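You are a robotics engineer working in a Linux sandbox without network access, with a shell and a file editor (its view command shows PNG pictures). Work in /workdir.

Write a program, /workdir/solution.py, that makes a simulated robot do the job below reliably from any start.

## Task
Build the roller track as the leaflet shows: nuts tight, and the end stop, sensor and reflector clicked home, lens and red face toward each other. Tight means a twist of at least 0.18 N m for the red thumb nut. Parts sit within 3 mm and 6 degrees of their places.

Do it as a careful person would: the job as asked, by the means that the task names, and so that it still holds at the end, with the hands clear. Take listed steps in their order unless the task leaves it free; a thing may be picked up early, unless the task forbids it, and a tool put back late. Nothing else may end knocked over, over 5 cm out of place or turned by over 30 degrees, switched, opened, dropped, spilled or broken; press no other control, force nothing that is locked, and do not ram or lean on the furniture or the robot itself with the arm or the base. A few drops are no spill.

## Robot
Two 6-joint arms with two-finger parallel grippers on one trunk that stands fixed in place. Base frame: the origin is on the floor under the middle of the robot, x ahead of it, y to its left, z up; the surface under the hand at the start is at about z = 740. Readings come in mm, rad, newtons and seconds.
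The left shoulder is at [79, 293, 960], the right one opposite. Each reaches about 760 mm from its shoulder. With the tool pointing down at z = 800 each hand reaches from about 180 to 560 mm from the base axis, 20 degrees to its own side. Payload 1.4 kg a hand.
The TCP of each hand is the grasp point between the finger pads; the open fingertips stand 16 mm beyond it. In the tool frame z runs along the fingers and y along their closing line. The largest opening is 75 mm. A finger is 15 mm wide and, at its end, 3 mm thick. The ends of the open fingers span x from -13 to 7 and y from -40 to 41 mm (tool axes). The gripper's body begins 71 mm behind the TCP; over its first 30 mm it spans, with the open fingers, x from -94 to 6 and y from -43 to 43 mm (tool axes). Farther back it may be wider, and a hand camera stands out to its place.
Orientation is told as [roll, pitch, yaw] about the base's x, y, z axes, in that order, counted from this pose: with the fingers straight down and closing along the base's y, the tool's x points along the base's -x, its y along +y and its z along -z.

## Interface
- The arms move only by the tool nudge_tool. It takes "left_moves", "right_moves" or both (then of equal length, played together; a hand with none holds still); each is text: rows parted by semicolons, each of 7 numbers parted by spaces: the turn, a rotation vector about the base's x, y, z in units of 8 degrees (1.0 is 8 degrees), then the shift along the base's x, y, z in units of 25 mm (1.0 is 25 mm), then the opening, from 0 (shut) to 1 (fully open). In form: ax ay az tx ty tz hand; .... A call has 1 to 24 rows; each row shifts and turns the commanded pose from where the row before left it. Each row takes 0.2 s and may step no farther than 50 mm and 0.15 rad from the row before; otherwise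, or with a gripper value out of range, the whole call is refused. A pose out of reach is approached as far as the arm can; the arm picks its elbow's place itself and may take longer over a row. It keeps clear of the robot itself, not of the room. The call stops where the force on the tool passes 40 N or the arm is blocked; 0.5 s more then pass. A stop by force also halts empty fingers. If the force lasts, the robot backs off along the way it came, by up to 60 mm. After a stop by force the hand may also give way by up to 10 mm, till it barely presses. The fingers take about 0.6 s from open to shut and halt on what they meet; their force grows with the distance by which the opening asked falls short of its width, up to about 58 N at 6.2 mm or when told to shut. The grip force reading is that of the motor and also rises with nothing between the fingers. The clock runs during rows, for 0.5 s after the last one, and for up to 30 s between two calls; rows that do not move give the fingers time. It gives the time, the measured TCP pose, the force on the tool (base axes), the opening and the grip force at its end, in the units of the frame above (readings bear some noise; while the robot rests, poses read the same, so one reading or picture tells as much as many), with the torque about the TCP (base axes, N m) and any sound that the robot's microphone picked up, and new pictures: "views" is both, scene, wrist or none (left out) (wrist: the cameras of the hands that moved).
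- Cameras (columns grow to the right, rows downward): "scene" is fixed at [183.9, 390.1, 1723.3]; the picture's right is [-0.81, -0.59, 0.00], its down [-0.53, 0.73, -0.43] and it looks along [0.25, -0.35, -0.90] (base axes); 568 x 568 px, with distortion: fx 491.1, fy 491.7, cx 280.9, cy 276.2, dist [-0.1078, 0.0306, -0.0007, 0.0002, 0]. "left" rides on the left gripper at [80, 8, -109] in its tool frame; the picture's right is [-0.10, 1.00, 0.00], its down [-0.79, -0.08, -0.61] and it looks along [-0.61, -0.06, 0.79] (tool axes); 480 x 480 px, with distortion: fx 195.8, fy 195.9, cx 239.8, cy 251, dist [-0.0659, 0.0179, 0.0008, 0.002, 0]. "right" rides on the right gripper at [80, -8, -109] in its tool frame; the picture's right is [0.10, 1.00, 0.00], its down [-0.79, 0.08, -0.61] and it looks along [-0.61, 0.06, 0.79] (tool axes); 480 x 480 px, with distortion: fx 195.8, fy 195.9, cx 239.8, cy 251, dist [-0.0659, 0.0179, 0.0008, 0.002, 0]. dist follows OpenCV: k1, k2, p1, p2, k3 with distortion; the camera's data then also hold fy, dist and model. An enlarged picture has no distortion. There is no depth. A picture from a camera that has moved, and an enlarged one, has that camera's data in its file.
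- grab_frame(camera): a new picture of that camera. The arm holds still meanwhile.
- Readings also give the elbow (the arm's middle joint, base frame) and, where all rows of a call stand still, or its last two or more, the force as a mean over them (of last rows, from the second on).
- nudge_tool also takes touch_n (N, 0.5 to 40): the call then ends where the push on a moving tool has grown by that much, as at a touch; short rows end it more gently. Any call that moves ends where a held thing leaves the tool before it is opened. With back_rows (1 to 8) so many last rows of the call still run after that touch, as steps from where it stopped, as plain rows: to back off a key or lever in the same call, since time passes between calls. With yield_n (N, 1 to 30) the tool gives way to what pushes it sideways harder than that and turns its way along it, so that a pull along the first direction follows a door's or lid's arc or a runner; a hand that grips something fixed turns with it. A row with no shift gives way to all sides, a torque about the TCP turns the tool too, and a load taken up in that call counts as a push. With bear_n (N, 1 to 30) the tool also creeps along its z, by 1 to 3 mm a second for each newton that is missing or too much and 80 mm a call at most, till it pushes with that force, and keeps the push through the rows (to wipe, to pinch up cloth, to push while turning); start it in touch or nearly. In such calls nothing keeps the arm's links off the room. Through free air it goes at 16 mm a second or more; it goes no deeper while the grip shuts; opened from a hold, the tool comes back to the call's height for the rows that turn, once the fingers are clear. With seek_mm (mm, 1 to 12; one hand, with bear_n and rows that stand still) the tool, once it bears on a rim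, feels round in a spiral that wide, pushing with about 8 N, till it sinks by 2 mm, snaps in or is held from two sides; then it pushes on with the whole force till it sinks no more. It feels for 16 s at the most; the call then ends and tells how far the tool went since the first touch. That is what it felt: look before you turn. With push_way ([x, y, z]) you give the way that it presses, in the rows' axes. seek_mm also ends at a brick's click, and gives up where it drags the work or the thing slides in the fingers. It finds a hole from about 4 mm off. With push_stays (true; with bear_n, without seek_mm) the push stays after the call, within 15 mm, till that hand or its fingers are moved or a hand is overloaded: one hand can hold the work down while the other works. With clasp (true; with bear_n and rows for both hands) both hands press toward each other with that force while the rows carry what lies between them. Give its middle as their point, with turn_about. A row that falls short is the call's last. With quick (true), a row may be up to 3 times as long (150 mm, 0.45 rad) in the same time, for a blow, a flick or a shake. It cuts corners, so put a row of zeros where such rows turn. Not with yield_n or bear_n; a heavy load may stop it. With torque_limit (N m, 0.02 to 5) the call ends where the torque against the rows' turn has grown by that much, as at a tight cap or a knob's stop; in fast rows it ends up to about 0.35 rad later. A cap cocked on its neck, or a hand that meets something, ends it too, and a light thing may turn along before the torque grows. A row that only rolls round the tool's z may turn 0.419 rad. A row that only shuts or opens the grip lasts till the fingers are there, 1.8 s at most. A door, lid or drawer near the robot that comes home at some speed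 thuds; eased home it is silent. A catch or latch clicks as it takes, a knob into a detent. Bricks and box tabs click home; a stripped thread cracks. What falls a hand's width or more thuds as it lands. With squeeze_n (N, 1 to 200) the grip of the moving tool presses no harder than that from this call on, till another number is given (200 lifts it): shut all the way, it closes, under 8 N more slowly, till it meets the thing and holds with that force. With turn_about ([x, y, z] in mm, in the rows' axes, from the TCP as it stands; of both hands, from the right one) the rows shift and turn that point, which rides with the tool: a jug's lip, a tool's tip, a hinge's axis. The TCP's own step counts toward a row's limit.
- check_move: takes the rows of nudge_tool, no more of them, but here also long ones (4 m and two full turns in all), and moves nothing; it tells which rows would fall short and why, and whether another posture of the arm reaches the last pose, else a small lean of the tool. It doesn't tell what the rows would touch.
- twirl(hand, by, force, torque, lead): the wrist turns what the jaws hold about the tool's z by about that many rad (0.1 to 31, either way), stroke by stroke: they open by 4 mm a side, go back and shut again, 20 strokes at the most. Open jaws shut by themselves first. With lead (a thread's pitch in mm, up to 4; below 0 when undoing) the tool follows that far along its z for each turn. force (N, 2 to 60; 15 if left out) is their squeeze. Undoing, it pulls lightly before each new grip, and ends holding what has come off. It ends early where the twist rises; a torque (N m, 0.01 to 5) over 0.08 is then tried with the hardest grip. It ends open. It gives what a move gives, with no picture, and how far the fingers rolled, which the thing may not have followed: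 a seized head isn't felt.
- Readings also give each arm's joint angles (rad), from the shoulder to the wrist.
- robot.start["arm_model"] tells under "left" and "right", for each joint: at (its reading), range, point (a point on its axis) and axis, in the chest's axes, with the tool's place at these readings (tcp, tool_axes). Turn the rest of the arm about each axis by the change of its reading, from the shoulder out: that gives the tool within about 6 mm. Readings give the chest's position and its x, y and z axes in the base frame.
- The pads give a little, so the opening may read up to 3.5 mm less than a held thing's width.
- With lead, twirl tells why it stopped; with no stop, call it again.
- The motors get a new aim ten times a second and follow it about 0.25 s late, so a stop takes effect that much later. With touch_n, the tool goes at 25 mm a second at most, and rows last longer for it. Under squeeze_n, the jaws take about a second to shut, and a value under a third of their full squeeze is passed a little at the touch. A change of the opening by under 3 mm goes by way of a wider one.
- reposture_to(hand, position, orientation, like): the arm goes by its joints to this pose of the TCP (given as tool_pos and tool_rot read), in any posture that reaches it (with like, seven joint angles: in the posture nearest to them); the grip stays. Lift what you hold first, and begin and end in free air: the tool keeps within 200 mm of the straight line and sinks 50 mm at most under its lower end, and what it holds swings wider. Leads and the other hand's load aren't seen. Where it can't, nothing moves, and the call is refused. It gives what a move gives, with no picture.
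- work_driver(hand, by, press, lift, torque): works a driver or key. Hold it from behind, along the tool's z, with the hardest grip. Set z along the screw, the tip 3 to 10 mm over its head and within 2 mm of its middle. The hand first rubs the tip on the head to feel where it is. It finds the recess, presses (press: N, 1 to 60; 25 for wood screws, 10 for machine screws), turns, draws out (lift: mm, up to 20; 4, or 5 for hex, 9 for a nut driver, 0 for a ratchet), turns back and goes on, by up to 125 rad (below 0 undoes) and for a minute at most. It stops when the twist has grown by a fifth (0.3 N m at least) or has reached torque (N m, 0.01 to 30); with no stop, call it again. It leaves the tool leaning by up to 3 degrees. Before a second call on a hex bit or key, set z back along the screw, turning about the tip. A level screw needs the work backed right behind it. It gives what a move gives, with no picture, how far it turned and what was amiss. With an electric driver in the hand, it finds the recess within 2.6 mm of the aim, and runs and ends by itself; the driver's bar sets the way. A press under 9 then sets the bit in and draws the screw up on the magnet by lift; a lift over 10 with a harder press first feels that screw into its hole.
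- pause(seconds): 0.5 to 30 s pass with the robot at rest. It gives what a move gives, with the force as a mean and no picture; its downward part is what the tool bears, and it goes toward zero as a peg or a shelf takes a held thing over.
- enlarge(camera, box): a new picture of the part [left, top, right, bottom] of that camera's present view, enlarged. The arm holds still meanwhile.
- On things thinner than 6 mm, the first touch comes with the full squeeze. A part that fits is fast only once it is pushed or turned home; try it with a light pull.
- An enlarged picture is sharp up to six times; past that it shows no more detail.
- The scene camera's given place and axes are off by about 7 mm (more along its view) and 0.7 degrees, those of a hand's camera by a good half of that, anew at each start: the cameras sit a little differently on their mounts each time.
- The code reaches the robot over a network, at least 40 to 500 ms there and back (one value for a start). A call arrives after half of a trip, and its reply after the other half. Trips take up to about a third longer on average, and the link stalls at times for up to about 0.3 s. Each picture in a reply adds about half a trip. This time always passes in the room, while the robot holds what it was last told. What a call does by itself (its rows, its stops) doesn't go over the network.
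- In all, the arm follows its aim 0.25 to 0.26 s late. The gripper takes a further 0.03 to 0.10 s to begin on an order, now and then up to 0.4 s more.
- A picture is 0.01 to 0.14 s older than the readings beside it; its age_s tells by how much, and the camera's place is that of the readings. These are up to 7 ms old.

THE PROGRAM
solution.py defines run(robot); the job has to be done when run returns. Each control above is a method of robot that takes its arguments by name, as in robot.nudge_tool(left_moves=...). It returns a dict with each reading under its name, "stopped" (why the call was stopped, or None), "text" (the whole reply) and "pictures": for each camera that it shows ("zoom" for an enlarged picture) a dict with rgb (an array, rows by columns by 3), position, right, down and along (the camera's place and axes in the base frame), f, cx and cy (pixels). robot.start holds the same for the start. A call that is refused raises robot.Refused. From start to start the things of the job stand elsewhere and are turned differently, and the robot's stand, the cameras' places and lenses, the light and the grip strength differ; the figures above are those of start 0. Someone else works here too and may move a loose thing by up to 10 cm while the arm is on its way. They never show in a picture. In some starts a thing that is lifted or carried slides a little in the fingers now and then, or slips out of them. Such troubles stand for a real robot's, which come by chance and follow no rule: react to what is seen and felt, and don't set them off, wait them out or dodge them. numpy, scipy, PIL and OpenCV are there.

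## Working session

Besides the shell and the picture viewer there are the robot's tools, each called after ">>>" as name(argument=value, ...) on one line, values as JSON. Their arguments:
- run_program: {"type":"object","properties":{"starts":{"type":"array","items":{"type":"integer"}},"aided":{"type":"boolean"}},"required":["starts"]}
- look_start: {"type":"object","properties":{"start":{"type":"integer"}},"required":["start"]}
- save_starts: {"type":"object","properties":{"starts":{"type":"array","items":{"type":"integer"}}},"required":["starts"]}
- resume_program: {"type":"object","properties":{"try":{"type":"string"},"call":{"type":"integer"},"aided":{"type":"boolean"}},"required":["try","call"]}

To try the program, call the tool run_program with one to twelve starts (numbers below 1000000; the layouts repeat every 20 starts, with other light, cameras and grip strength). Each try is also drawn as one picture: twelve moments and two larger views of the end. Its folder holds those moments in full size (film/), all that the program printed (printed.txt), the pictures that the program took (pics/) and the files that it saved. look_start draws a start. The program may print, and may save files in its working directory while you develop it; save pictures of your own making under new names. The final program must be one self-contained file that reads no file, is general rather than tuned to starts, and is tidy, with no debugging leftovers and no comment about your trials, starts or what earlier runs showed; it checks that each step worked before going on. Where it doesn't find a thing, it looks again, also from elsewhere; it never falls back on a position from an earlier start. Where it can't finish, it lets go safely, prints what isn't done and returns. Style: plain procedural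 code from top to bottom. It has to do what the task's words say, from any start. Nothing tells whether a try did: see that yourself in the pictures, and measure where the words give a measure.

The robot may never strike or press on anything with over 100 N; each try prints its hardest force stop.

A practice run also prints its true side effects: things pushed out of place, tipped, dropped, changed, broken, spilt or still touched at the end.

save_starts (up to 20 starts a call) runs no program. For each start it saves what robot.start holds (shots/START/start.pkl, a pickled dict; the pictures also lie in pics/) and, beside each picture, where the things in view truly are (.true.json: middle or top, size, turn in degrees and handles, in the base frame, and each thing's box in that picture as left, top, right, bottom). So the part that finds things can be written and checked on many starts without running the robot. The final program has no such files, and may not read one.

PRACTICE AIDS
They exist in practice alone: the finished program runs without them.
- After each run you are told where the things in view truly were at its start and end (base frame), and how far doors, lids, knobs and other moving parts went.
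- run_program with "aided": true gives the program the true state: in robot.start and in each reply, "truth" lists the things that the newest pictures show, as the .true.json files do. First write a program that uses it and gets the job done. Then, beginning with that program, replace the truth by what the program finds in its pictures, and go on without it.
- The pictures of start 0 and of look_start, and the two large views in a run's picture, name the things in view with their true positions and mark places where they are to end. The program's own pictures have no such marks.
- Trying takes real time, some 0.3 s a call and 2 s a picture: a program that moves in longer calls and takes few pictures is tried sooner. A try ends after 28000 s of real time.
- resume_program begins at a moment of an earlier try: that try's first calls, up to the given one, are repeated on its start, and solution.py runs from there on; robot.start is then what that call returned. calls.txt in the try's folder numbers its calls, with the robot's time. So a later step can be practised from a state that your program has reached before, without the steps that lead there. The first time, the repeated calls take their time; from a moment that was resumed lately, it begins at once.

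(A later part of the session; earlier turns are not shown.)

```bash
cd /workdir && cat src/d_vision.py src/e_belief.py
```

```text
# ---------------------------------------------------------------- pictures

SWELL = 0.3    # by so many pixels blur may make a thing look fatter or thinner


def ramp(x, low, high):
    return np.clip((x - low) / (high - low), 0, 1)


def log_colours(rgb):
    """Greenness, warmth and brightness of each pixel."""
    r, g, b = np.moveaxis(np.log(rgb.astype(np.float32) + 5), -1, 0)
    return g - (r + b) / 2, r - b, (r + g + b) / 3


def colour_cast(picture):
    """The camera's cast, told by the green table that fills much of the picture."""
    green, warm, light = log_colours(cv2.blur(picture['rgb'], (5, 5)))
    table = (green > 0.125) & (green < 0.45) & (np.abs(warm) < 0.5) & (light > 3.9)
    for _ in range(3):
        middle = np.median(green[table]), np.median(warm[table])
        table = (np.abs(green - middle[0]) < 0.06) & (np.abs(warm - middle[1]) < 0.1) & (light > 3.9)
    return middle[0] - 0.195, middle[1] + 0.09


def make_view(picture, cast):
    """A picture with its lens data and a soft map for each colour of the kit."""
    rgb = picture['rgb'].astype(np.float32)
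    green, warm, light = log_colours(cv2.GaussianBlur(rgb, (0, 0), 0.8))
    green, warm = green - cast[0], warm - cast[1]
    maps = np.zeros((HAND + 1,) + green.shape, np.float32)
    maps[GREEN] = ramp(green, 0.06, 0.15) * ramp(warm, -0.75, -0.4) * ramp(warm, 0.6, 0.3)
    table = (maps[GREEN] > 0.9) & (light > 3.8)
    light = light - (np.percentile(light[table], 70) if table.sum() > 3000 else 4.6)
    dull = ramp(np.abs(warm), 0.6, 0.35) * ramp(green, -0.25, -0.15)
    maps[BLACK] = ramp(light, -0.45, -0.9) * dull * ramp(green, 0.22, 0.12)
    maps[GREEN] *= 1 - maps[BLACK]
    maps[BLUE] = ramp(warm, -0.35, -0.9)
    strong = ramp(warm, 0.45, 1.0)
    hue = green / np.maximum(warm, 0.3)
    maps[YELLOW] = strong * ramp(hue, 0.14, 0.26)
    maps[RED] = ramp(warm, 0.3, 0.8) * ramp(hue, -0.08, -0.22)
    maps[ORANGE] = strong * ramp(hue, 0.26, 0.14) * ramp(hue, -0.22, -0.08) * ramp(warm, 0.7, 1.1)
    maps[WOOD] = ramp(warm, 0.12, 0.25) * ramp(warm, 1.0, 0.7) * ramp(np.abs(green - 0.03), 0.16, 0.08)
    maps[GREY] = ramp(np.abs(green), 0.15, 0.06) * ramp(np.abs(warm), 0.35, 0.2) * ramp(light, -0.9, -0.45)
    return {'rgb': rgb, 'maps': maps, 'light': light, 'f': np.array([picture['f'], picture.get('fy', picture['f'])]),
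            'centre': np.array([picture['cx'], picture['cy']]), 'dist': np.array(picture.get('dist', np.zeros(5)), float),
            'size': np.array(green.shape[::-1])}


def distort(xy, dist):
    k1, k2, p1, p2, k3 = dist
    x, y = xy[..., 0], xy[..., 1]
    r2 = x * x + y * y
    gain = 1 + r2 * (k1 + r2 * (k2 + r2 * k3))
    return np.stack([x * gain + 2 * p1 * x * y + p2 * (r2 + 2 * x * x), y * gain + p1 * (r2 + 2 * y * y) + 2 * p2 * x * y], -1)


def project(view, points):
    """Pixels of points that are given in the camera's frame."""
    xy = np.clip(points[..., :2] / np.maximum(points[..., 2:], 1e-3), -3, 3)
    return distort(xy, view['dist']) * view['f'] + view['centre']


def rays(view, pixels):
    seen = (np.asarray(pixels, float) - view['centre']) / view['f']
    xy = seen.copy()
    for _ in range(12 if view['dist'].any() else 0):
        xy = xy + 0.9 * (seen - distort(xy, view['dist']))
    return unit(np.concatenate([xy, np.ones(xy.shape[:-1] + (1,))], -1))


def inside(view, pixels, margin=3):
    return np.all((pixels > margin) & (pixels < view['size'] - 1 - margin), axis=-1)


def lookup(image, pixels):
    pixels = pixels.astype(np.float32)
    return cv2.remap(image, pixels[..., 0], pixels[..., 1], cv2.INTER_LINEAR, borderMode=cv2.BORDER_REPLICATE)


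def cast_rays(directions, bodies):
    """What rays from the camera hit first: distance, colour, surface normal and body number.

    bodies are pairs of a model and its pose in the camera's frame."""
    count = len(directions)
    depth, colour = np.full(count, 1e6), np.full(count, NOTHING)
    normal, owner = np.zeros((count, 3)), np.full(count, -1)
    for number, (model, T) in enumerate(bodies):
        origin, local = inverse(T)[:3, 3], directions @ T[:3, :3]
        for solid in model['solids']:
            to_centre = solid['centre'] - origin
            along = local @ to_centre
            near = np.nonzero((to_centre @ to_centre - along ** 2 < solid['reach'] ** 2) & (along > -solid['reach']))[0]
            if not len(near):
                continue
            d = local[near]
            if 'planes' in solid:
                n, offset = solid['planes'][:, :3], solid['planes'][:, 3]
                slope = d @ n.T
                t = -(n @ origin + offset) / np.where(np.abs(slope) < 1e-9, 1e-9, slope)
                entries = np.where(slope < 0, t, -1e9)
                face = entries.argmax(1)
                enter, leave = entries.max(1), np.where(slope >= 0, t, 1e9).min(1)
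                faces, shades = n[face], solid['colours'][face]
            else:
                axis = solid['axis']
                slope, height = d @ axis, to_centre @ axis
                slope = np.where(np.abs(slope) < 1e-9, 1e-9, slope)
                flat, centre = d - slope[:, None] * axis, to_centre - height * axis
                a, b = np.maximum((flat ** 2).sum(1), 1e-12), flat @ centre
                root = b * b - a * (centre @ centre - solid['radius'] ** 2)
                width = np.sqrt(np.maximum(root, 0)) / a
                cap, wall = height / slope - solid['half'] / np.abs(slope), b / a - width
                enter = np.maximum(cap, wall)
                leave = np.where(root > 0, np.minimum(height / slope + solid['half'] / np.abs(slope), b / a + width), -1)
                faces = np.where((cap > wall)[:, None], -np.sign(slope)[:, None] * axis, unit(flat * wall[:, None] - centre))
                shades = np.full(len(d), solid['colour'])
            hit = (enter < leave) & (enter > 0) & (enter < depth[near])
            rows = near[hit]
            depth[rows], colour[rows], owner[rows] = enter[hit], shades[hit], number
            normal[rows] = faces[hit] @ T[:3, :3].T
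    return depth, colour, normal, owner


def edge_samples(view, model, T, others, spacing):
    """Points on those edges of the model that the camera sees, with the colour on either side and the side that is outside."""
    points, tangents = [model['points']], [model['tangents']]
    eye = inverse(T)[:3, 3]
    for a, b, radius in model['tubes']:
        axis, length = unit(b - a), np.linalg.norm(b - a)
        out = eye - a - ((eye - a) @ axis) * axis
        lean = radius / max(np.linalg.norm(out), radius)
        along = np.arange(0.7, length - 0.5)[:, None]
        for sign in (1, -1):
            points.append(a + along * axis + radius * (lean * unit(out) + sign * np.sqrt(1 - lean ** 2) * np.cross(axis, unit(out))))
            tangents.append(np.tile(axis, (len(along), 1)))
    points, tangents = np.vstack(points), np.vstack(tangents)
    seen = apply(T, points)
    pixels = project(view, seen)
    step = project(view, apply(T, points + 0.1 * tangents)) - pixels
    length = np.where((seen[:, 2] > 10) & inside(view, pixels, 5), 10 * np.linalg.norm(step, axis=1), 0)
    keep = np.nonzero(np.diff(np.floor(np.cumsum(np.minimum(length, spacing)) / spacing), prepend=0) > 0)[0]
    points, tangents, seen, pixels = points[keep], tangents[keep], seen[keep], pixels[keep]
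    across = unit(step[keep])[:, ::-1] * [-1, 1]
    probes = pixels + np.array([-2.5, -0.3, 0.3, 2.5])[:, None, None] * across
    depth, colour, normal, owner = cast_rays(rays(view, probes).reshape(-1, 3), [(model, T)] + others)
    depth, colour, owner = (a.reshape(4, -1) for a in (depth, colour, owner))
    normal = normal.reshape(4, -1, 3)
    distance = np.linalg.norm(seen, axis=1)
    slack = 1.5 + 4 * distance / view['f'][0]
    clear = (depth[1:3].min(0) > distance - slack) & (depth[1:3].max(0) > distance - 0.5 * slack) & (owner[1:3] == 0).any(0)
    clear &= (colour[0] == colour[1]) & (colour[2] == colour[3]) & (colour != HAND).all(0)
    flat = ((normal[0] * normal[1]).sum(1) > 0.5) & ((normal[2] * normal[3]).sum(1) > 0.5)
    crease = flat & (((normal[1] * normal[2]).sum(1) < 0.8) | (np.abs(depth[1] - depth[2]) > 2 * slack))
    good = clear & ((colour[1] != colour[2]) | (crease & (colour[1] != GREEN) & (colour[1] != BLACK)))
    colour = np.where(np.isin(colour[1:3], (MARK, NOTHING)).any(0), MARK, colour[1:3])
    outside = (owner[1] == 0).astype(float) - (owner[2] == 0)
    return points[good], tangents[good], colour[0][good], colour[1][good], outside[good]


def colour_steps(view, places, before, after):
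    """How much each place has of the colour before an edge rather than the colour after it."""
    value = np.zeros(places.shape[:2], np.float32)
    for colours, sign in ((before, 1), (after, -1)):
        for colour in np.unique(colours):
            rows = colours == colour
            value[rows] += sign * lookup(view['maps'][colour], places[rows])
    return value


def find_edges(view, pixels, across, before, after, reach):
    """For each sample the offset (pixels) to the matching edge of the picture, and a weight."""
    span = int(reach) + 5
    offsets = np.arange(-span, span + 0.1, 0.5)
    places = pixels[:, None] + offsets[None, :, None] * across[:, None]
    sideways = 1.2 * across[:, None, ::-1] * [1, -1]
    profile = sum(lookup(view['rgb'], places + k * sideways) for k in (-1, 0, 1)) / 3
    value = colour_steps(view, places, before, after)
    step = sum(np.roll(value, k, 1) - np.roll(value, -k, 1) for k in (2, 4, 6)) / 3
    contrast = np.linalg.norm(np.roll(profile, -3, 1) - np.roll(profile, 3, 1), axis=2)
    same = before == after
    step = np.minimum(step, 1.2) * ramp(contrast, 3, 15) + 0.15 * ramp(contrast, 0, 150) * (step > 0.3)
    step[same] = 0.6 * contrast[same] / (contrast[same] + 12) if reach <= 3 else 0
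    step = np.where(np.abs(offsets) <= reach, step * (1 - 0.35 * (offsets / reach) ** 2), 0)
    best, rows = step.argmax(1), np.arange(len(pixels))
    strength = step[rows, best]
    for _ in range(2):
        window = np.clip(best[:, None] + np.arange(-5, 6), 0, len(offsets) - 1)
        local = profile[rows[:, None], window] ** 2.6    # blur is even in linear light
        slope = (np.diff(local, axis=1) * unit(local[:, -1] - local[:, 0])[:, None]).sum(2)
        slope = np.maximum(slope - 0.3 * slope.max(1, keepdims=True), 0) + 1e-6
        found = offsets[best] + (slope * np.arange(-2.25, 2.3, 0.5)).sum(1) / slope.sum(1)
        best = np.clip(np.round((found + span) * 2).astype(int), 0, len(offsets) - 1)
    return found, ramp(strength, 0.2, 0.6) * np.where(same, 0.5, 1) * inside(view, pixels + found[:, None] * across)


def edge_rows(view, T, points, tangents):
    """Pixels and normals of edge samples, and how a nudge of the body moves each along its normal."""
    seen = apply(T, points)
    pixels = project(view, seen)
    slopes = np.stack([project(view, seen + 0.01 * axis) - pixels for axis in np.eye(3)], -1) / 0.01
    across = unit(np.einsum('nij,nj->ni', slopes, tangents @ T[:3, :3].T))[:, ::-1] * [-1, 1]
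    linear = np.einsum('ni,nij->nj', across, slopes)
    return pixels, across, np.hstack([linear, np.cross(seen - T[:3, 3], linear)])


def best_slide(view, pixels, across, before, after, reach):
    """The shift in the picture that best lays the model's outline on the colours."""
    rows = np.nonzero(before != after)[0]
    rows = rows[::max(1, len(rows) // 150)]
    stride = max(1.5, reach / 16)
    grid = np.mgrid[-16:17, -16:17].reshape(2, -1).T * stride
    grid = grid[np.linalg.norm(grid, axis=1) <= reach]
    score = 0
    for sign in (-1, 1):
        places = (pixels[rows] + sign * (1.5 + stride) * across[rows])[:, None] + grid
        score = score - sign * (colour_steps(view, places, before[rows], after[rows]) * inside(view, places, 0)).mean(0)
    return grid[np.argmax(score * (1 - 0.3 * (grid ** 2).sum(1) / reach ** 2))]


def fit_model(view, model, guess, spread, others):
    """Fits a model's pose in the camera's frame, from a guess with the covariance spread.

    Gives the pose, the information that the picture alone holds about it, the middle and the number of the
    samples on the outline, the share of them that was found, and that share for the worst way of moving."""
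    T, prior = guess, np.linalg.inv(spread)
    spacing = np.clip(len(model['points']) * view['f'][0] / np.linalg.norm(T[:3, 3]) / 150, 2.5, 4)
    failed = {'pose': guess, 'information': np.zeros((6, 6)), 'middle': guess[:3, 3], 'count': 0, 'share': 0.0, 'support': 0.0}
    points, tangents, before, after, outside = edge_samples(view, model, T, others, spacing)
    if (before != after).sum() < 8:
        return failed
    pixels, across, J = edge_rows(view, T, points, tangents)
    doubt = 2.5 * np.sqrt(np.mean(np.einsum('ni,ij,nj->n', J, spread, J)))
    if doubt > 5:
        slide = best_slide(view, pixels, across, before, after, min(1.3 * doubt, 130))
        weight = 20 / len(J) / max(1.5, doubt / 12) ** 2
        T = nudged(T, np.linalg.solve(weight * J.T @ J + prior, weight * J.T @ (across @ slide)))
    for reach in [r for r in (24, 16, 11, 8) if r < 0.6 * doubt] + [6, 4, 3, 2.5, 2]:
        if reach not in (4, 2.5):
            points, tangents, before, after, outside = edge_samples(view, model, T, others, spacing)
        if (before != after).sum() < 8:
            return failed
        pixels, across, J = edge_rows(view, T, points, tangents)
        found, weight = find_edges(view, pixels, across, before, after, reach)
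        noise = max(0.35, reach / 6)
        base = weight * min(spacing / 8, 60 / max(weight.sum(), 1)) / noise ** 2
        miss = found
        for width in (3, 2, 1.5, 1, 1):
            w = base / (1 + (miss / (1.5 * noise * width)) ** 2) ** 2
            swell = w * outside / (w @ outside ** 2 + 1 / SWELL ** 2)
            weighed = J * w[:, None] - np.outer(swell, (w * outside) @ J)
            H = weighed.T @ J
            d = np.linalg.solve(H + prior, weighed.T @ found + prior @ gap(guess, T))
            miss = found - J @ d - outside * (swell @ (found - J @ d))
        T = nudged(T, d)
    outline = before != after
    matched = (weight > 0.3) & (np.abs(miss) < 1.2)
    told = outline | (before == MARK)
    floor = 3 * np.diag(np.repeat((J ** 2).mean(0).reshape(2, 3).sum(1), 3))
    support = eigh(J[told & matched].T @ J[told & matched] + floor, J[told].T @ J[told] + floor, eigvals_only=True)[0]
    return {'pose': T, 'information': H, 'middle': apply(T, points).mean(0), 'count': int(outline.sum()),
            'share': matched[outline].mean(), 'support': support}


# ---------------------------------------------------------------- what the robot believes

# frames: for each name its parent, its pose there, its model and its six places in the covariance.
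# A hand's pose follows from the joint readings, their backlash, steady offsets and a passing wobble.
frames, arms, session = {}, {}, {}
BACKLASH = np.array([35, 10, 8, 8, 10, 12]) * 1e-4
WOBBLE = 0.0028
VIEWS_KEPT = 16
LYING = (4, 4, 0.1, 0.001, 0.001, 0.04)
SLIDING = np.array([0.7, 0.03, 1, 0.0005, 0.02, 0.0005])
SEATED = (0.5, 0.5, 0.15, 0.001, 0.001, 0.003)
RANGE_ERROR = 0.015


def camera_mount(hand):
    return shift(80, 8 * SIDE[hand], -109) @ rot_z(5.71 * SIDE[hand]) @ rot_y(-37.7) @ rot_z(90)


def new_slot(sigmas):
    size = len(session['cov'])
    session['cov'] = np.pad(session['cov'], (0, 6))
    session['cov'][size:, size:] = np.diag(np.square(sigmas))
    return slice(size, size + 6)


def put(name, parent, pose, sigmas, model=None):
    """Enters a thing, or enters it anew, with errors of its own."""
    if name not in frames:
        frames[name] = {'slot': new_slot(sigmas), 'model': None}
    frames[name].update(parent=parent, pose=pose, model=model or frames[name]['model'])
    slot = frames[name]['slot']
    session['cov'][slot] = session['cov'][:, slot] = 0
    doubt(name, sigmas)


def doubt(name, sigmas):
    slot = arms[name]['wobble slot'] if name in HANDS else frames[name]['slot']
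    session['cov'][slot, slot] += np.diag(np.square(np.broadcast_to(sigmas, 6)))


def true_joints(hand):
    arm = arms[hand]
    return arm['read'] - arm['play'] * arm['backlash'] + arm['offsets'] + arm['wobble']


def where(name):
    if name is None:
        return np.eye(4)
    return forward(name, true_joints(name)) if name in HANDS else where(frames[name]['parent']) @ frames[name]['pose']


def relative(name, base):
    return inverse(where(base)) @ where(name)


def carried(slopes, start, end):
    """How a nudge of the pose start moves the pose end that rides on it."""
    return np.vstack([slopes[:3] + np.cross(slopes[3:].T, end[:3, 3] - start[:3, 3]).T, slopes[3:]])


def in_axes(T):
    return np.kron(np.eye(2), T[:3, :3])


def slopes_of(name):
    """How each error in the covariance nudges a frame."""
    slopes = np.zeros((6, len(session['cov'])))
    if name in HANDS:
        arm, J = arms[name], jacobian(name, true_joints(name))[1]
        slopes[:, arm['offsets slot']], slopes[:, arm['wobble slot']], slopes[:, arm['backlash slot']] = J, J, -J * arm['play']
    elif name is not None:
        parent = frames[name]['parent']
        slopes = carried(slopes_of(parent), where(parent), where(name))
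        slopes[:, frames[name]['slot']] += in_axes(where(parent))
    return slopes


def relative_slopes(name, base):
    return in_axes(where(base)).T @ (slopes_of(name) - carried(slopes_of(base), where(base), where(name)))


def sigmas_of(name, base='table'):
    slopes = relative_slopes(name, base)
    return np.sqrt(np.abs(np.diag(slopes @ session['cov'] @ slopes.T)))


def tie(name, parent, source=None):
    """Lets a frame ride on a parent, from where it (or source) is now and with the errors of that."""
    slopes, slot = relative_slopes(source or name, parent), frames[name]['slot']
    cross = slopes @ session['cov']
    own = cross @ slopes.T
    frames[name].update(pose=relative(source or name, parent), parent=parent)
    session['cov'][slot], session['cov'][:, slot] = cross, cross.T
    session['cov'][slot, slot] = own


def confine(name, pose, free):
    """Sets a frame to this pose, but for those of its six freedoms that are marked free."""
    slot = frames[name]['slot']
    frames[name]['pose'] = nudged(pose, gap(frames[name]['pose'], pose) * free)
    session['cov'][slot] *= np.array(free)[:, None]
    session['cov'][:, slot] *= free


def absorb(slopes, information, pull):
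    """The Kalman step for a measurement in information form."""
    cross = session['cov'] @ slopes.T
    gain = cross @ np.linalg.inv(np.eye(6) + information @ slopes @ cross)
    change = gain @ pull
    cov = session['cov'] - gain @ information @ cross.T
    session['cov'] = (cov + cov.T) / 2
    for frame in frames.values():
        frame['pose'] = nudged(frame['pose'], change[frame['slot']])
    for arm in arms.values():
        for error in ('offsets', 'wobble', 'backlash'):
            arm[error] = arm[error] + change[arm[error + ' slot']]


def read_joints(reply, hand):
    T = shift(*reply[hand + '_tool_pos'])
    T[:3, :3] = Rotation.from_euler('xyz', reply[hand + '_tool_rot']).as_matrix()
    return joints_for(hand, T @ TOOL_DOWN)


def take_readings(reply):
    for sound in re.findall(r'snap|click|pop', str(reply.get('heard', ''))):
        session['clicked'] = sound != 'pop'
    for hand, arm in arms.items():
        step = read_joints(reply, hand) - arm['read']
        arm['read'] = arm['read'] + step
        arm['play'] = np.clip(arm['play'] + step / np.maximum(arm['backlash'], 0.001), -1, 1)
        arm['width'] = reply[hand + '_gripper_width']
        arm['force'] = np.array(reply[hand + '_wrist_force'])
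        arm['twist'] = reply[hand + '_wrist_torque'][2]
        keep, slot = np.exp(-np.abs(step).sum() / 0.8), arm['wobble slot']
        arm['wobble'] = keep * arm['wobble']
        session['cov'][slot] *= keep
        session['cov'][:, slot] *= keep
        doubt(hand, np.hypot(WOBBLE * np.sqrt(1 - keep ** 2), np.clip(np.abs(step), 0.0003, 0.001)))
    return reply


def begin(robot):
    frames.clear()
    session.update(robot=robot, cov=np.zeros((0, 0)), casts={}, lenses={}, views=0, fitted={}, faced=set(), clicked=False, turned={})
    put('table', None, shift(0, 0, TABLE - 1), (0, 0, 3, 0, 0, 0), table_model([(200, -900), (200, 900), (1200, -900), (1200, 900)]))
    for hand in HANDS:
        q = read_joints(robot.start, hand)
        arms[hand] = {'read': q, 'aim': q, 'opening': 75.0, 'holds': None, 'astray': False, 'loaded': False, 'weight': 0.0,
                      'way': np.zeros(6), 'sag': np.zeros(6), 'stick': STICTION, 'push': np.zeros(6),
                      'play': np.zeros(6), 'offsets': np.zeros(6), 'wobble': np.zeros(6),
                      'backlash': BACKLASH, 'backlash slot': new_slot(0.6 * BACKLASH),
                      'offsets slot': new_slot([0.015, 0.015, 0.015, 0.045, 0.045, 0.045]), 'wobble slot': new_slot([WOBBLE] * 6)}
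        put(hand + ' camera', hand, camera_mount(hand), (3.5, 3.5, 3.5, 0.005, 0.005, 0.005))
    take_readings(robot.start)


# ---------------------------------------------------------------- looking

def things(kind=''):
    return [name for name, frame in frames.items() if frame['model'] and name != 'table' and name.startswith(kind)]


def arm_bodies(hand, q, with_links=True):
    """Models and poses of the parts of an arm that can hide things."""
    T, points = chain(hand, q)[:2]
    links = new_model()
    for a, b in (*zip(points[1:4], points[2:5]), apply(T, [(90, 0, -100), (-44, 0, -150)])) if with_links else ():
        add_tube(links, a, b, 45, HAND, rings=(), sides=False)
    return [(hand_model(arms[hand]['width']), T), (links, np.eye(4))]


def view_from(hand, picture):
    """A view of a picture that a hand's camera has just taken; the place of the camera becomes a frame of its own."""
    view = make_view(picture, session['casts'][hand])
    session['views'] += 1
    frame = f"view {session['views'] % VIEWS_KEPT}"
    put(frame, None, np.eye(4), np.zeros(6))
    tie(frame, None, hand + ' camera')
    to_camera = inverse(where(frame))
    view.update(hand=hand, frame=frame,
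                bodies=[(model, to_camera @ T) for side in HANDS for model, T in arm_bodies(side, true_joints(side), side != hand)])
    return view


def snap(hand):
    picture = session['robot'].grab_frame(camera=hand)['pictures'][hand]
    if hand not in session['casts']:
        session['casts'][hand] = colour_cast(picture)
    view = view_from(hand, picture)
    session['lenses'][hand] = {'frame': hand + ' camera', **{key: view[key] for key in ('f', 'centre', 'dist', 'size')}}
    return view


def pixels_of(view, name, points):
    """Where a view shows points of a frame; those behind the camera are left out."""
    seen = apply(relative(name, view['frame']), points)
    return project(view, seen[seen[:, 2] > 0.3 * np.linalg.norm(seen, axis=1)])


def zoom(hand, name, margin=12):
    """An enlarged view of a thing, or None if it is out of the camera's sight."""
    lens = session['lenses'][hand]
    pixels = pixels_of(lens, name, frames[name]['model']['points'])
    pixels = pixels[inside(lens, pixels)]
    if not len(pixels):
        return None
    half = np.clip(np.ptp(pixels, axis=0).max() / 2 + margin, 40, 200)
    middle = np.clip((pixels.min(0) + pixels.max(0)) / 2, half, lens['size'] - half)
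    box = [int(round(v)) for v in (*(middle - half), *(middle + half))]
    return view_from(hand, session['robot'].enlarge(camera=hand, box=box)['pictures']['zoom'])


def surroundings(view, name):
    to_camera = inverse(where(view['frame']))
    return [(frames[thing]['model'], to_camera @ where(thing)) for thing in things() + ['table'] if thing != name] + view['bodies']


def try_fit(view, name, model=None, others=None, slack=0.0):
    """Fits a thing in a view, without believing the result yet; slack (mm) widens the search."""
    guess, slopes = relative(name, view['frame']), relative_slopes(name, view['frame'])
    pixel = np.linalg.norm(guess[:3, 3]) / view['f'][0]
    search = 2 * slopes @ session['cov'] @ slopes.T + np.diag(np.repeat([0.5 * pixel, 0.002], 3) ** 2)
    if slack:
        loose = slopes[:, frames[name]['slot']] * slack * play_of(name)
        search += loose @ loose.T
    fit = fit_model(view, model or frames[name]['model'], guess, search, surroundings(view, name) if others is None else others)
    move = gap(fit['pose'], guess)
    errors = np.diag(np.repeat([0.05 + 0.1 * pixel, 0.0007], 3) ** 2)
    errors[:3, :3] += RANGE_ERROR ** 2 * np.outer(fit['middle'], fit['middle'])
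    soften = np.linalg.inv(np.eye(6) + fit['information'] @ errors)
    return {**fit, 'information': soften @ fit['information'], 'pull': soften @ (fit['information'] + np.linalg.inv(search)) @ move,
            'surprise': move @ np.linalg.solve(search, move), 'merit': fit['share'] + fit['support'], 'slack': slack}


def play_of(name):
    """The ways in which a thing may have shifted, for each mm."""
    parent = frames[name]['parent']
    return SLIDING if parent in HANDS else np.array([1, 1, 0, 0, 0, 0.004]) if parent == 'table' else np.repeat([1, 0.004], 3)


def measure(view, name, blame=None, slacks=(4, 10)):
    """Fits a thing in a view and takes the result over.  None: not in sight; False: not where expected.

    A surprise is laid on the thing, or on the frame blame."""
    fixed = name in session['fitted']
    if fixed:
        put(name, 'plate', session['fitted'][name], SEATED)
    fit = try_fit(view, name)
    for slack in () if fixed else slacks:
        if fit['count'] >= 10 and fit['merit'] < 1.45:
            wider = try_fit(view, name, slack=slack)
            fit = wider if wider['merit'] > fit['merit'] + 0.2 and wider['count'] > 0.6 * fit['count'] else fit
    note('fit', view, name, fit)
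    if fit['count'] < 10:
        return None
    if fit['share'] < 0.6 or fit['support'] < 0.3 or (fixed and fit['surprise'] > 20):
        return False
    if fit['surprise'] > 20 or fit['slack']:
        doubt(blame or name, (fit['slack'] + np.sqrt(fit['surprise'] / 10)) * play_of(name))
    absorb(relative_slopes(name, view['frame']), fit['information'], fit['pull'])
    return True


def likeness(view, model, T):
    """How well a model at the pose T in the camera's frame explains the colours that it covers."""
    outline = project(view, apply(T, model['points']))
    low, high = np.maximum(outline.min(0), 0), np.minimum(outline.max(0), view['size'] - 1)
    pixels = np.stack(np.meshgrid(*np.linspace(low, high, 50).T), -1).reshape(-1, 2)
    colour, owner = cast_rays(rays(view, pixels), [(model, T)] + view['bodies'])[1::2]
    x, y = np.clip(np.round(pixels), 0, view['size'] - 1).astype(int)[(owner == 0) & (colour != MARK)].T
    return view['maps'][colour[(owner == 0) & (colour != MARK)], y, x].sum() / (len(x) + 5)


def measure_fingers(view):
    """Ties the camera to the fingers that it sees."""
    hand = view['hand']
    fit = try_fit(view, hand, finger_model(arms[hand]['width']), [])
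    if fit['share'] > 0.7:
        absorb(relative_slopes(hand, view['frame']), fit['information'], fit['pull'])
```

```bash
cd /workdir && cat src/h_plan.py src/i_handle.py
```

```text
# ---------------------------------------------------------------- planning grips and places

def clearance(model, points):
    """About the least distance from the points to a model; below zero inside it."""
    least = 1e3
    for solid in model['solids']:
        near = points[((points - solid['centre']) ** 2).sum(1) < (solid['reach'] + 45) ** 2]
        if len(near) and 'planes' in solid:
            least = min(least, (near @ solid['planes'][:, :3].T + solid['planes'][:, 3]).max(1).min())
        elif len(near):
            along = (near - solid['centre']) @ solid['axis']
            out = np.linalg.norm(near - solid['centre'] - along[:, None] * solid['axis'], axis=1)
            least = min(least, np.maximum(np.abs(along) - solid['half'], out - solid['radius']).min())
    return least


def room(model, T, but=()):
    """How near a model at the pose T comes to each thing round it."""
    points, gaps = apply(T, model['points'][::4]), {}
    for name in things():
        if name not in but:
            pose, shape = where(name), frames[name]['model']
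            theirs = apply(pose, shape['points'][::4])
            if np.all(theirs.min(0) < points.max(0) + 45) and np.all(theirs.max(0) > points.min(0) - 45):
                gaps[name] = min(clearance(shape, apply(inverse(pose), points)), clearance(model, apply(inverse(T), theirs)))
    return gaps


def hand_room(T, opening, but, lift=90):
    """How near the hand comes to each thing on its way down to the tool pose T."""
    model = gripper_model(opening)
    gaps = {'table': apply(T, model['points'])[:, 2].min() - where('table')[2, 3]}
    for height in np.arange(0, lift + 1, 30):
        for name, distance in room(model, out_of(T, height), but).items():
            gaps[name] = min(distance, gaps.get(name, 1e3))
    return gaps


def make_grip(point, turn, pitch, back, width, final=False, cost=0.0, spare=6):
    """A way to hold a thing at a point of it, which lies by back beyond the TCP."""
    pose = shift(*point) @ rot_z(turn) @ rot_y(-pitch) @ TOOL_DOWN @ shift(0, 0, -back)
    return {'taken': pose, 'held': pose, 'pitch': pitch, 'width': width, 'opening': width + 2 * spare,
            'loose': width + 2 * spare, 'final': final, 'cost': cost + (pitch / 50) ** 2}


def bar_grips(height, back, offset):
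    """Across a rail or strip; the final ones leave a hole in sight of the hand's camera."""
    grips = [make_grip((-offset * way, 0, height), 90 - 90 * way, pitch, back, 16, True) for way in (1, -1) for pitch in range(0, 41, 10)]
    return grips + [make_grip((x, 0, height), turn, pitch, back, 16, cost=0.5 + abs(x) / 40)
                    for x in (0, 30, -30, 60, -60) for turn in (0, 180) for pitch in (0, 15, 30, 40, 50)]


def rail_grips():
    """Rails that are too far to take across are fetched by a tooth, with the fingers in its notches."""
    return bar_grips(22, 6, 30) + [make_grip((x, 0, 32), turn, pitch, 13, 25.8, cost=1 + abs(x) / 40, spare=1.3)
                                   for x in NOTCHES[1:] - 16 for turn in (90, -90) for pitch in (*range(0, 61, 5), 63, 66)]


def strip_grips():
    """A strip that is just too far is taken with the hand leaning a little; it turns flat to the pads."""
    grips = bar_grips(8, 12, 48)
    bases = [grip for grip in grips if grip['final'] and grip['pitch'] <= 20]
    bases += [make_grip((x, 0, 8), turn, pitch, 12, 16, cost=2) for x in (0, 90, -90) for turn in (0, 180) for pitch in (0, 15)]
    for grip, lean in product(bases, (-13, -7, 7, 13)):
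        held = shift(0, 0, abs(lean) / 9) @ grip['held']
        grips.append({**grip, 'held': held, 'taken': shift(0, 0, 8) @ rot_x(lean) @ shift(0, 0, -8) @ held, 'opening': 25,
                      'cost': grip['cost'] + abs(lean) / 4})
    return grips


def nut_grips():
    return [make_grip((0, 0, 9.5), turn, pitch, 11, 25.4, pitch <= 30) for turn in range(0, 360, 15) for pitch in (0, 15, 30, 40, 47, 52)]


def roller_grips():
    """A roller is round, so the hand may lean aside by more when it sets it down than when it takes it."""
    grips = [make_grip((0, 0, 0), turn, pitch, 7, 18, True, spare=3.5) for turn in (0, 180) for pitch in (0, 10, 20, 30)]
    return [{**grip, 'taken': rot_x(before) @ grip['held'], 'held': rot_x(after) @ grip['held'], 'loose': 22.5,
             'cost': grip['cost'] + (before / 25) ** 2 + (after / 30) ** 2}
            for grip in grips for before in (0, 15, -15) for after in range(-30, 31, 10)]


def post_grips(point, widths, skews=(0,)):
    """Round the head of a standing thing, whose widths across the ways of closing are given; it turns flat to the pads."""
    grips = [make_grip(point, turn, pitch, 6, width, pitch <= 30, spare=7) for turn, width in widths.items()
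             for pitch in (0, 10, 20, 30, 45, 55, 65, 72)]
    return [{**grip, 'taken': rot_z(skew) @ grip['held'], 'opening': grip['opening'] + abs(skew) / 4, 'cost': grip['cost'] + abs(skew) / 10}
            for grip in grips for skew in skews]


GRIPS = {'rail': rail_grips(), 'strip': strip_grips(), 'nut': nut_grips(), 'steel': roller_grips(), 'orange': roller_grips(),
         'sensor': post_grips((-1, 0, 66), {0: 19.2, 180: 19.2, 90: 23, -90: 23}, (0, 15, -15, 30, -30)),
         'reflector': post_grips((0.5, 0, 68), {0: 22.8, 180: 22.8, 90: 10.7, -90: 10.7}),
         'stop': post_grips((0, 0, 48), {0: 8, 180: 8})}


def hold_costs(hand, poses, grips, how, lift=25):
    """For each pose of a thing and each grip, how awkward it is to have the thing 'taken' or 'held' there and above."""
    tools = np.array(poses)[:, None] @ np.array([grip[how] for grip in grips])
    return np.maximum(strain(hand, tools), strain(hand, shift(0, 0, lift) @ tools)) + [grip['cost'] / 2 for grip in grips]


def holdable(name, pose, grip, how):
    return min(hand_room(pose @ grip[how], grip['opening' if how == 'taken' else 'loose'], [name]).values()) > 0.5


def holds(name, poses, grips, how, lift, most):
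    """Ways to hold a thing at any of these poses, as (cost, hand, grip): the best first, and at most so many of a pitch."""
    options = []
    for hand in HANDS:
        costs = hold_costs(hand, poses, grips, how, lift)
        options += [(costs[:, k].min(), hand, grip, poses[costs[:, k].argmin()]) for k, grip in enumerate(grips)]
    found = []
    for cost, hand, grip, pose in sorted(options, key=lambda option: option[0]):
        alike = sum(option[1] == hand and option[2]['pitch'] == grip['pitch'] for option in found)
        if cost < np.inf and alike < most and holdable(name, pose, grip, how):
            found.append((cost, hand, grip))
    return found


def final_grips(name):
    return [grip for grip in GRIPS[kind_of(name)] if grip['final']]


def direct_plan(name, endings, pose, limit=np.inf):
    """The hand and grip that take a thing from this pose straight to one of the endings, or None."""
    firsts = np.array([hold_costs(hand, [pose], [grip], 'taken')[0, 0] for _, hand, grip in endings])
    for k in np.argsort(firsts + [2 * ending[0] for ending in endings]):
        if firsts[k] < limit and holdable(name, pose, endings[k][2], 'taken'):
            return endings[k][1:]
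    return None


def on_the_table(model, pose, margin=20):
    points = apply(inverse(where('table')) @ pose, model['points'][::4]) * (1, 1, 0) - (0, 0, 15)
    planes = frames['table']['model']['solids'][0]['planes']
    return (points @ planes[:, :3].T + planes[:, 3])[:, np.abs(planes[:, 2]) < 0.5].max() < -margin


def spots(name):
    """Poses in which a thing might be set down."""
    level, turns = where('table')[2, 3], range(0, 360, 15)
    level += 9 * (kind_of(name) in ROLLERS)
    poses = [shift(x, y, level) @ rot_z(turn) for x in range(310, 620, 20) for y in range(-560, 561, 20) for turn in turns]
    if kind_of(name) == 'rail':
        poses += [where('plate') @ shift(-5, y, PLATE_TOP) @ rot_z(turn) for y in (0, 15, -15) for turn in (0, 180)]
    strips = [thing for thing in session['fitted'] if kind_of(thing) == 'strip']
    if kind_of(name) == 'nut' and len(strips) == 2:
        poses += [where(strip) @ shift(x, 0, STRIP_HEIGHT) @ rot_z(turn) for strip in strips for x in range(-80, 81, 20) for turn in turns]
    return np.array(poses)


def free_spot(name, pose, keep_out):
    """Whether a thing can lie at this pose, well clear of others and of the spaces keep_out."""
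    model = frames[name]['model']
    if any(clearance(space, apply(pose, model['points'][::4])) < 30 for space in keep_out):
        return False
    if pose[2, 3] > where('table')[2, 3] + 10:
        return min(room(model, shift(0, 0, 20) @ pose, [name]).values(), default=1e3) > 12
    return on_the_table(model, pose) and min(room(model, pose, [name]).values(), default=1e3) > 22


def best_spot(name, beginnings, endings, keep_out=()):
    """The hand, grip and spot to set a thing down with one of the beginnings, so that one of the endings can take it up."""
    poses, firsts, seconds = spots(name), [], []
    for options, costs, how in ((beginnings, firsts, 'held'), (endings, seconds, 'taken')):
        costs += [cost + hold_costs(hand, poses, [grip], how)[:, 0] for cost, hand, grip in options]
    firsts, seconds = np.array(firsts), np.array(seconds)
    totals = firsts.min(0) + seconds.min(0) + np.linalg.norm(poses[:, :3, 3] - where(name)[:3, 3], axis=1) / 400
    tested = {}
    for k in np.argsort(totals)[:np.isfinite(totals).sum()]:
        key = (*poses[k, :3, 3], round(yaw_of(poses[k])) % 180 if kind_of(name) in ('rail', 'strip') else 0)
        if key not in tested:
            tested[key] = free_spot(name, poses[k], keep_out)
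        _, hand, grip = beginnings[firsts[:, k].argmin()]
        if tested[key] and holdable(name, poses[k], grip, 'held') and holdable(name, poses[k], endings[seconds[:, k].argmin()][2], 'taken'):
            return hand, grip, poses[k]
    return None


def lookouts(hand, tool, bodies, targets):
    """Poses of the other hand from which its camera sees the targets across the view of this hand's camera, the best first."""
    poses = np.array([tool_pose(targets.mean(0) - distance * (rot_z(heading) @ rot_y(dip))[:3, 0], heading, 32 - dip)
                      for heading in range(0, 360, 15) for dip in (22, 28, 34, 42, 50, 62) for distance in (280, 330, 380, 440)])
    eyes, poses, scores = poses[:, :3, 3], poses @ shift(-80, 0, 109), 0
    usable = (poses[:, 2, 3] > TABLE + TRAVEL_HEIGHT + 18) & (eyes[:, 0] > 200) & (strain(other(hand), poses) < 1.5)
    eyes, poses = eyes[usable], poses[usable]
    for target in targets:
        shown = [cast_rays(unit(eyes - point), [(model, shift(*-point) @ T) for model, T in bodies])[3] < 0
                 for point in target + np.array([(0, 0, -8), (0, 0, -4), (15, 0, 0), (-15, 0, 0), (0, 15, 0), (0, -15, 0)])]
        across = np.linalg.norm(np.cross(unit(eyes - target), unit(apply(tool, (80, 0, -109)) - target)), axis=1)
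        scores = scores + np.sqrt(np.mean(shown, axis=0) * 300 / np.linalg.norm(eyes - target, axis=1)) * across / len(targets)
    return poses[np.argsort(0.08 * strain(other(hand), poses) - scores)]


def swept(name, goal, margin=0):
    """A model, in the base frame, of the space that a thing passes through as it slides to the pose goal."""
    model, points = new_model(), frames[name]['model']['points']
    model['points'] = np.vstack([apply(T, points) for T in (where(name), goal)])
    outline = model['points'][ConvexHull(model['points'][:, :2]).vertices, :2]
    outline += margin * unit(outline - outline.mean(0))
    add_hull(model, [(x, y, TABLE + z) for x, y in outline for z in (-20, 100)], GREY)
    return model


def movable(names):
    return all(name in LOOSE and name not in session['fitted'] for name in names)


def hindering(tool, name):
    """What shut fingertips at a thing would meet besides it."""
    return [thing for thing, distance in hand_room(tool, 0, [name], 30).items() if distance < (0.5 if thing == 'table' else 4)]


def drag_plans(name):
    """Ways to draw a far thing nearer with shut fingertips, the best first, as (hand, tool pose, way).

    A strip is hooked from behind.  A nut is pressed on its top, and so is a rail, which has to go aslant lest it tips."""
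    pose, plans = where(name), []
    for hand in HANDS:
        inward = toward_shoulder(hand, pose)
        across = pose[:3, 1] * np.sign(pose[:3, 1] @ inward)
        if kind_of(name) == 'strip':
            ways, back, tip = [across], across, 6 * UP - 13 * across
        elif kind_of(name) == 'rail':
            ways, back, tip = [unit(across + 1.7 * sign * pose[:3, 0]) for sign in (1, -1)], inward, (RAIL_HEIGHT + 2) * UP - 4 * across + 12 * pose[:3, 0]
        else:
            ways, back, tip = [rot_z(turn)[:3, :3] @ inward for turn in range(-45, 46, 15)], inward, (NUT_HEIGHT + 2) * UP - 3 * inward
        for roll in both(90):
            tools = [tool_pose(pose[:3, 3] + tip, np.degrees(np.arctan2(-back[1], -back[0])), pitch, roll) @ shift(0, 0, -16)
                     for pitch in range(8, 72, 3)]
            costs = strain(hand, np.array(tools)) + (np.arange(8, 72, 3) / 50) ** 2
            usable = [k for k in np.nonzero(costs < np.inf)[0][:7] if movable(hindering(tools[k], name))]
            for k in {*usable[:1], *sorted(usable, key=lambda k: costs[k])[:1]}:
                plans += [(costs[k] - 2 * way @ inward, hand, tools[k], way) for way in ways]
    return [plan[1:] for plan in sorted(plans, key=lambda plan: plan[0])]


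# ---------------------------------------------------------------- taking up and setting down

WEIGHTS = {'rail': 1.6, 'steel': 2.0, 'orange': 0.5, 'strip': 0.6, 'nut': 0.1, 'sensor': 0.2, 'reflector': 0.2, 'stop': 0.3}


def look(hand, *names):
    """Measures things with a hand's camera.  Tells whether the last one is as expected (None if out of sight)."""
    view = snap(hand)
    return [measure(view, name) for name in names][-1]


def landmarks():
    return ['plate'] + [name for name in session['fitted'] if kind_of(name) in ('rail', 'strip')]


def face_forward(hand, name):
    """Finds which way the sensor's lens or the reflector's red face looks."""
    view = zoom(hand, name)
    start, parent, scores = frames[name]['pose'], frames[name]['parent'], {}
    for turn in range(0, 360, 30) if view else ():
        put(name, parent, start @ rot_z(turn), (2, 2, 1, 0.01, 0.01, 0.15))
        fit = try_fit(view, name)
        scores[turn] = likeness(view, frames[name]['model'], fit['pose']) + 0.2 * fit['share']
    note('facing', name, {k: round(float(v), 2) for k, v in scores.items()})
    put(name, parent, start @ rot_z(max(scores, key=scores.get, default=0)), (2, 2, 1, 0.01, 0.01, 0.15))
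    if not (view and measure(view, name)):
        raise Trouble(f'the {name} cannot be made out')
    session['faced'].add(name)
    if abs(yaw_of(inverse(start) @ frames[name]['pose'])) > 12:
        raise Trouble(f'the {name} faces another way')


def find_again(hand, name):
    """Looks for a thing that is not where it was: from here, from higher up, then over the whole table."""
    last = where(name)
    session['faced'].discard(name)
    views = [snap(hand)]
    follow({hand: line(hand, where(hand), raised(hand, where(hand), 70))})
    views.append(snap(hand))
    if not (find(name, views, last) or find(name, survey([hand])) or find(name, survey())):
        raise Trouble(f'the {name} is lost')


def check_place(hand, name):
    """Makes sure that a thing, or at least the stand that it is in, is where it was."""
    stand, view = frames[name]['parent'], snap(hand)
    stands = stand != 'table' and measure(view, stand)
    if not measure(view, name, slacks=() if stands and stand != 'plate' else (4, 10)) and not stands:
        find_again(hand, name if stand == 'table' else stand)
        raise Trouble(f'the {name} had moved')


def fingertips(T):
    return apply(T, [(x, 0, 16) for x in (-5.3, 5.7)])


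def carry(hand, name):
    """From now on the hand holds this thing, or none."""
    arms[hand].update(holds=name, weight=WEIGHTS[kind_of(name)] if name else 0.0, loaded=True)


def take_up(hand, name, grip):
    """Takes a thing up and measures how it sits in the fingers."""
    def goal(height):
        return out_of(where(name) @ grip['taken'], height)

    over = apply(where(name), frames[name]['model']['points'])[:, 2].max() + 5 - fingertips(goal(0))[:, 2].min()
    leeway = (grip['opening'] - grip['width']) / 2
    note('take', hand, name, {k: v for k, v in grip.items() if k not in ('taken', 'held')}, where(name)[:3, 3], strain(hand, goal(0)))
    travel(hand, raised(hand, goal(over), 35), grip['opening'])
    check_place(hand, name)
    if name in ('sensor', 'reflector') and name not in session['faced']:
        face_forward(hand, name)
    slide(hand, goal(over))
    check_place(hand, name)
    settle(hand, goal(over), [(0, 0, 12)], max(0.9, leeway / 3))
    slide(hand, goal(0), 8)
    settle(hand, goal(0), [(0, 0, 12)], 1.5, upright=1, tries=3)
    note('miss', name, gap(inverse(goal(0)) @ where(hand), np.eye(4)))
    set_fingers({hand: 0}, squeeze_n=200)
    note('width', name, arms[hand]['width'])
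    if not -5 < arms[hand]['width'] - grip['width'] < 4:
        set_fingers({hand: grip['opening']})
        slide(hand, raised(hand, goal(over), 20))
        if not look(hand, name):
            find_again(hand, name)
        raise Trouble(f'the fingers missed the {name}')
    in_stand = frames[name]['parent'] != 'table'
    tie(name, hand)
    frames[name]['pose'] = inverse(grip['held']) @ grip['taken'] @ frames[name]['pose']
    confine(name, inverse(grip['held']), (1, 0, 1, 0, 1, 0))
    doubt(name, (0.4, 0.3, 0.4, 0.012, 0.015, 0.008))
    carry(hand, name)
    arms[hand]['grip'] = grip
    if in_stand:
        slide(hand, shift(0, 0, 14) @ where(hand), 5)
    slide(hand, raised(hand, where(hand), 25), 8)
    look_at_held(hand)


def has_slipped_out(hand):
    return arms[hand]['width'] < arms[hand]['grip']['width'] - 5


def look_at_held(hand, *others):
    """Measures other things and then the held thing, which may have slid."""
    name, view = arms[hand]['holds'], snap(hand)
    if has_slipped_out(hand):
        raise Trouble(f'the {name} has slipped out')
    for thing in others:
        measure(view, thing)
    doubt(name, 0.15 * SLIDING)
    measure(view, name, slacks=() if kind_of(name) == 'steel' else (4, 10))    # reflections would mislead a wide search
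    note('held', name, relative(name, hand))


def post_lookout(hand, pose, points):
    """Brings the other hand to where it can watch points of the held thing as that comes to this pose."""
    lookout, tool, model = other(hand), tool_for(hand, pose), frames[arms[hand]['holds']]['model']
    taken = np.vstack([skeleton(hand, joints_for(hand, T)) for T in (tool, where(hand), raised(hand, tool, 60))]
                      + [apply(pose, model['points'][::40])])
    for goal in lookouts(hand, tool, arm_bodies(hand, joints_for(hand, tool)) + [(model, shift(0, 0, 4) @ pose)], apply(pose, points)):
        way = np.linspace(true_joints(lookout), joints_for(lookout, goal), 5)[1:]
        if min(distance_matrix(skeleton(lookout, q), taken).min() for q in way) > 145:
            note('lookout', lookout, goal[:3, 3], apply(goal, (80, 0, -109)) - apply(pose, points).mean(0))
            follow({lookout: route(lookout, goal)})
            look(lookout, *landmarks())
            return


def look_across(hand, name):
    """Measures a thing on the plate, enlarged, with the other hand's camera."""
    view = zoom(other(hand), name)
    return view and [measure(view, thing) for thing in landmarks() + [name]][-1]


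def inspect(hand):
    """Measures the held thing against the plate with both hands' cameras."""
    look_at_held(hand, *landmarks())
    look_across(hand, arms[hand]['holds'])


def tool_for(hand, pose, height=0):
    """The tool's pose that has the held thing so high over this pose."""
    return shift(0, 0, height) @ pose @ inverse(relative(arms[hand]['holds'], hand))


def let_go(hand, parent):
    name = arms[hand]['holds']
    carry(hand, None)
    relax([hand])
    tie(name, parent)
    set_fingers({hand: arms[hand]['grip']['loose']})
    doubt(name, (1, 1, 1, 0.01, 0.01, 0.01))
    clear = out_of(where(hand), 20)
    follow({hand: line(hand, where(hand), clear) + line(hand, clear, raised(hand, clear, 25))}, 10)


def set_down(hand, pose):
    name = arms[hand]['holds']
    note('park', name, pose[:3, 3], yaw_of(pose))
    on_plate = pose[2, 3] > where('table')[2, 3] + 10
    place = inverse(where('plate')) @ pose
    travel(hand, raised(hand, tool_for(hand, pose), 30))
    look_at_held(hand, *landmarks())
    if on_plate:
        line_up(hand, place, [(0, 0, 0)], 5, 1.8)
        pose = where('plate') @ place
    else:
        slide(hand, tool_for(hand, pose, 5))
    slide(hand, tool_for(hand, pose), 4, force=-2 * UP)
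    note('landed', name, gap(where(name), pose))
    let_go(hand, 'table')
    lay(name, inverse(where('table')) @ pose)
    if not look(hand, name):
        find_again(hand, name)


def misses(name, place, points):
    """How far points of a thing are from where they belong, in the plate's axes."""
    return apply(relative(name, 'plate'), points) - apply(place, points)


def line_up(hand, place, points, height, tolerance):
    """Holds the thing so high over its place on the plate that the points are over theirs."""
    name = arms[hand]['holds']
    for _ in range(4):
        goal = tool_for(hand, where('plate') @ place, height)
        if np.linalg.norm(gap(goal, where(hand))[:3]) > 6:
            slide(hand, goal)
        settle(hand, goal, apply(relative(name, hand), points), tolerance, tries=3)
        inspect(hand)
        miss = misses(name, place, points) - height * UP
        note('line', name, height, miss)
        if np.linalg.norm(miss * (1, 1, 0.3), axis=1).max() < 1.3 * tolerance:
            return


def drag(hand, name, tool, way, length):
    """Draws a thing a stroke nearer, with the shut fingertips behind it or on top of it."""
    touch = inverse(where(name)) @ tool
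    note('drag', hand, name, where(name)[:3, 3], way, length, np.degrees(np.arccos(-tool[2, 2])), strain(hand, tool))

    def goal(height):
        return shift(0, 0, height) @ where(name) @ touch

    travel(hand, raised(hand, goal(0), 45), 0)
    check_place(hand, name)
    slide(hand, goal(14))
    check_place(hand, name)
    settle(hand, goal(14), [(0, 0, 16)], 1.8)
    force = -UP * {'strip': 0.5 + 2 * (tool[2, 2] > -0.75), 'nut': 2.5, 'rail': 5}[kind_of(name)]
    slide(hand, goal(0), 5, force)
    note('touch', name, gap(where(hand), goal(0)), arms[hand]['force'])
    slide(hand, shift(*length * way) @ goal(0), 7, force - 0.4 * force[2] * way)
    moved = (where(hand) - goal(0))[:3, 3] @ way
    relax([hand])
    slide(hand, raised(hand, where(hand), 40))
    lay(name, shift(*moved * way) @ frames[name]['pose'])
    doubt(name, (5, 5, 0, 0, 0, 0.05))
    if not look(hand, name):
        find_again(hand, name)
    note('dragged', name, moved, where(name)[:3, 3], yaw_of(where(name)))
```

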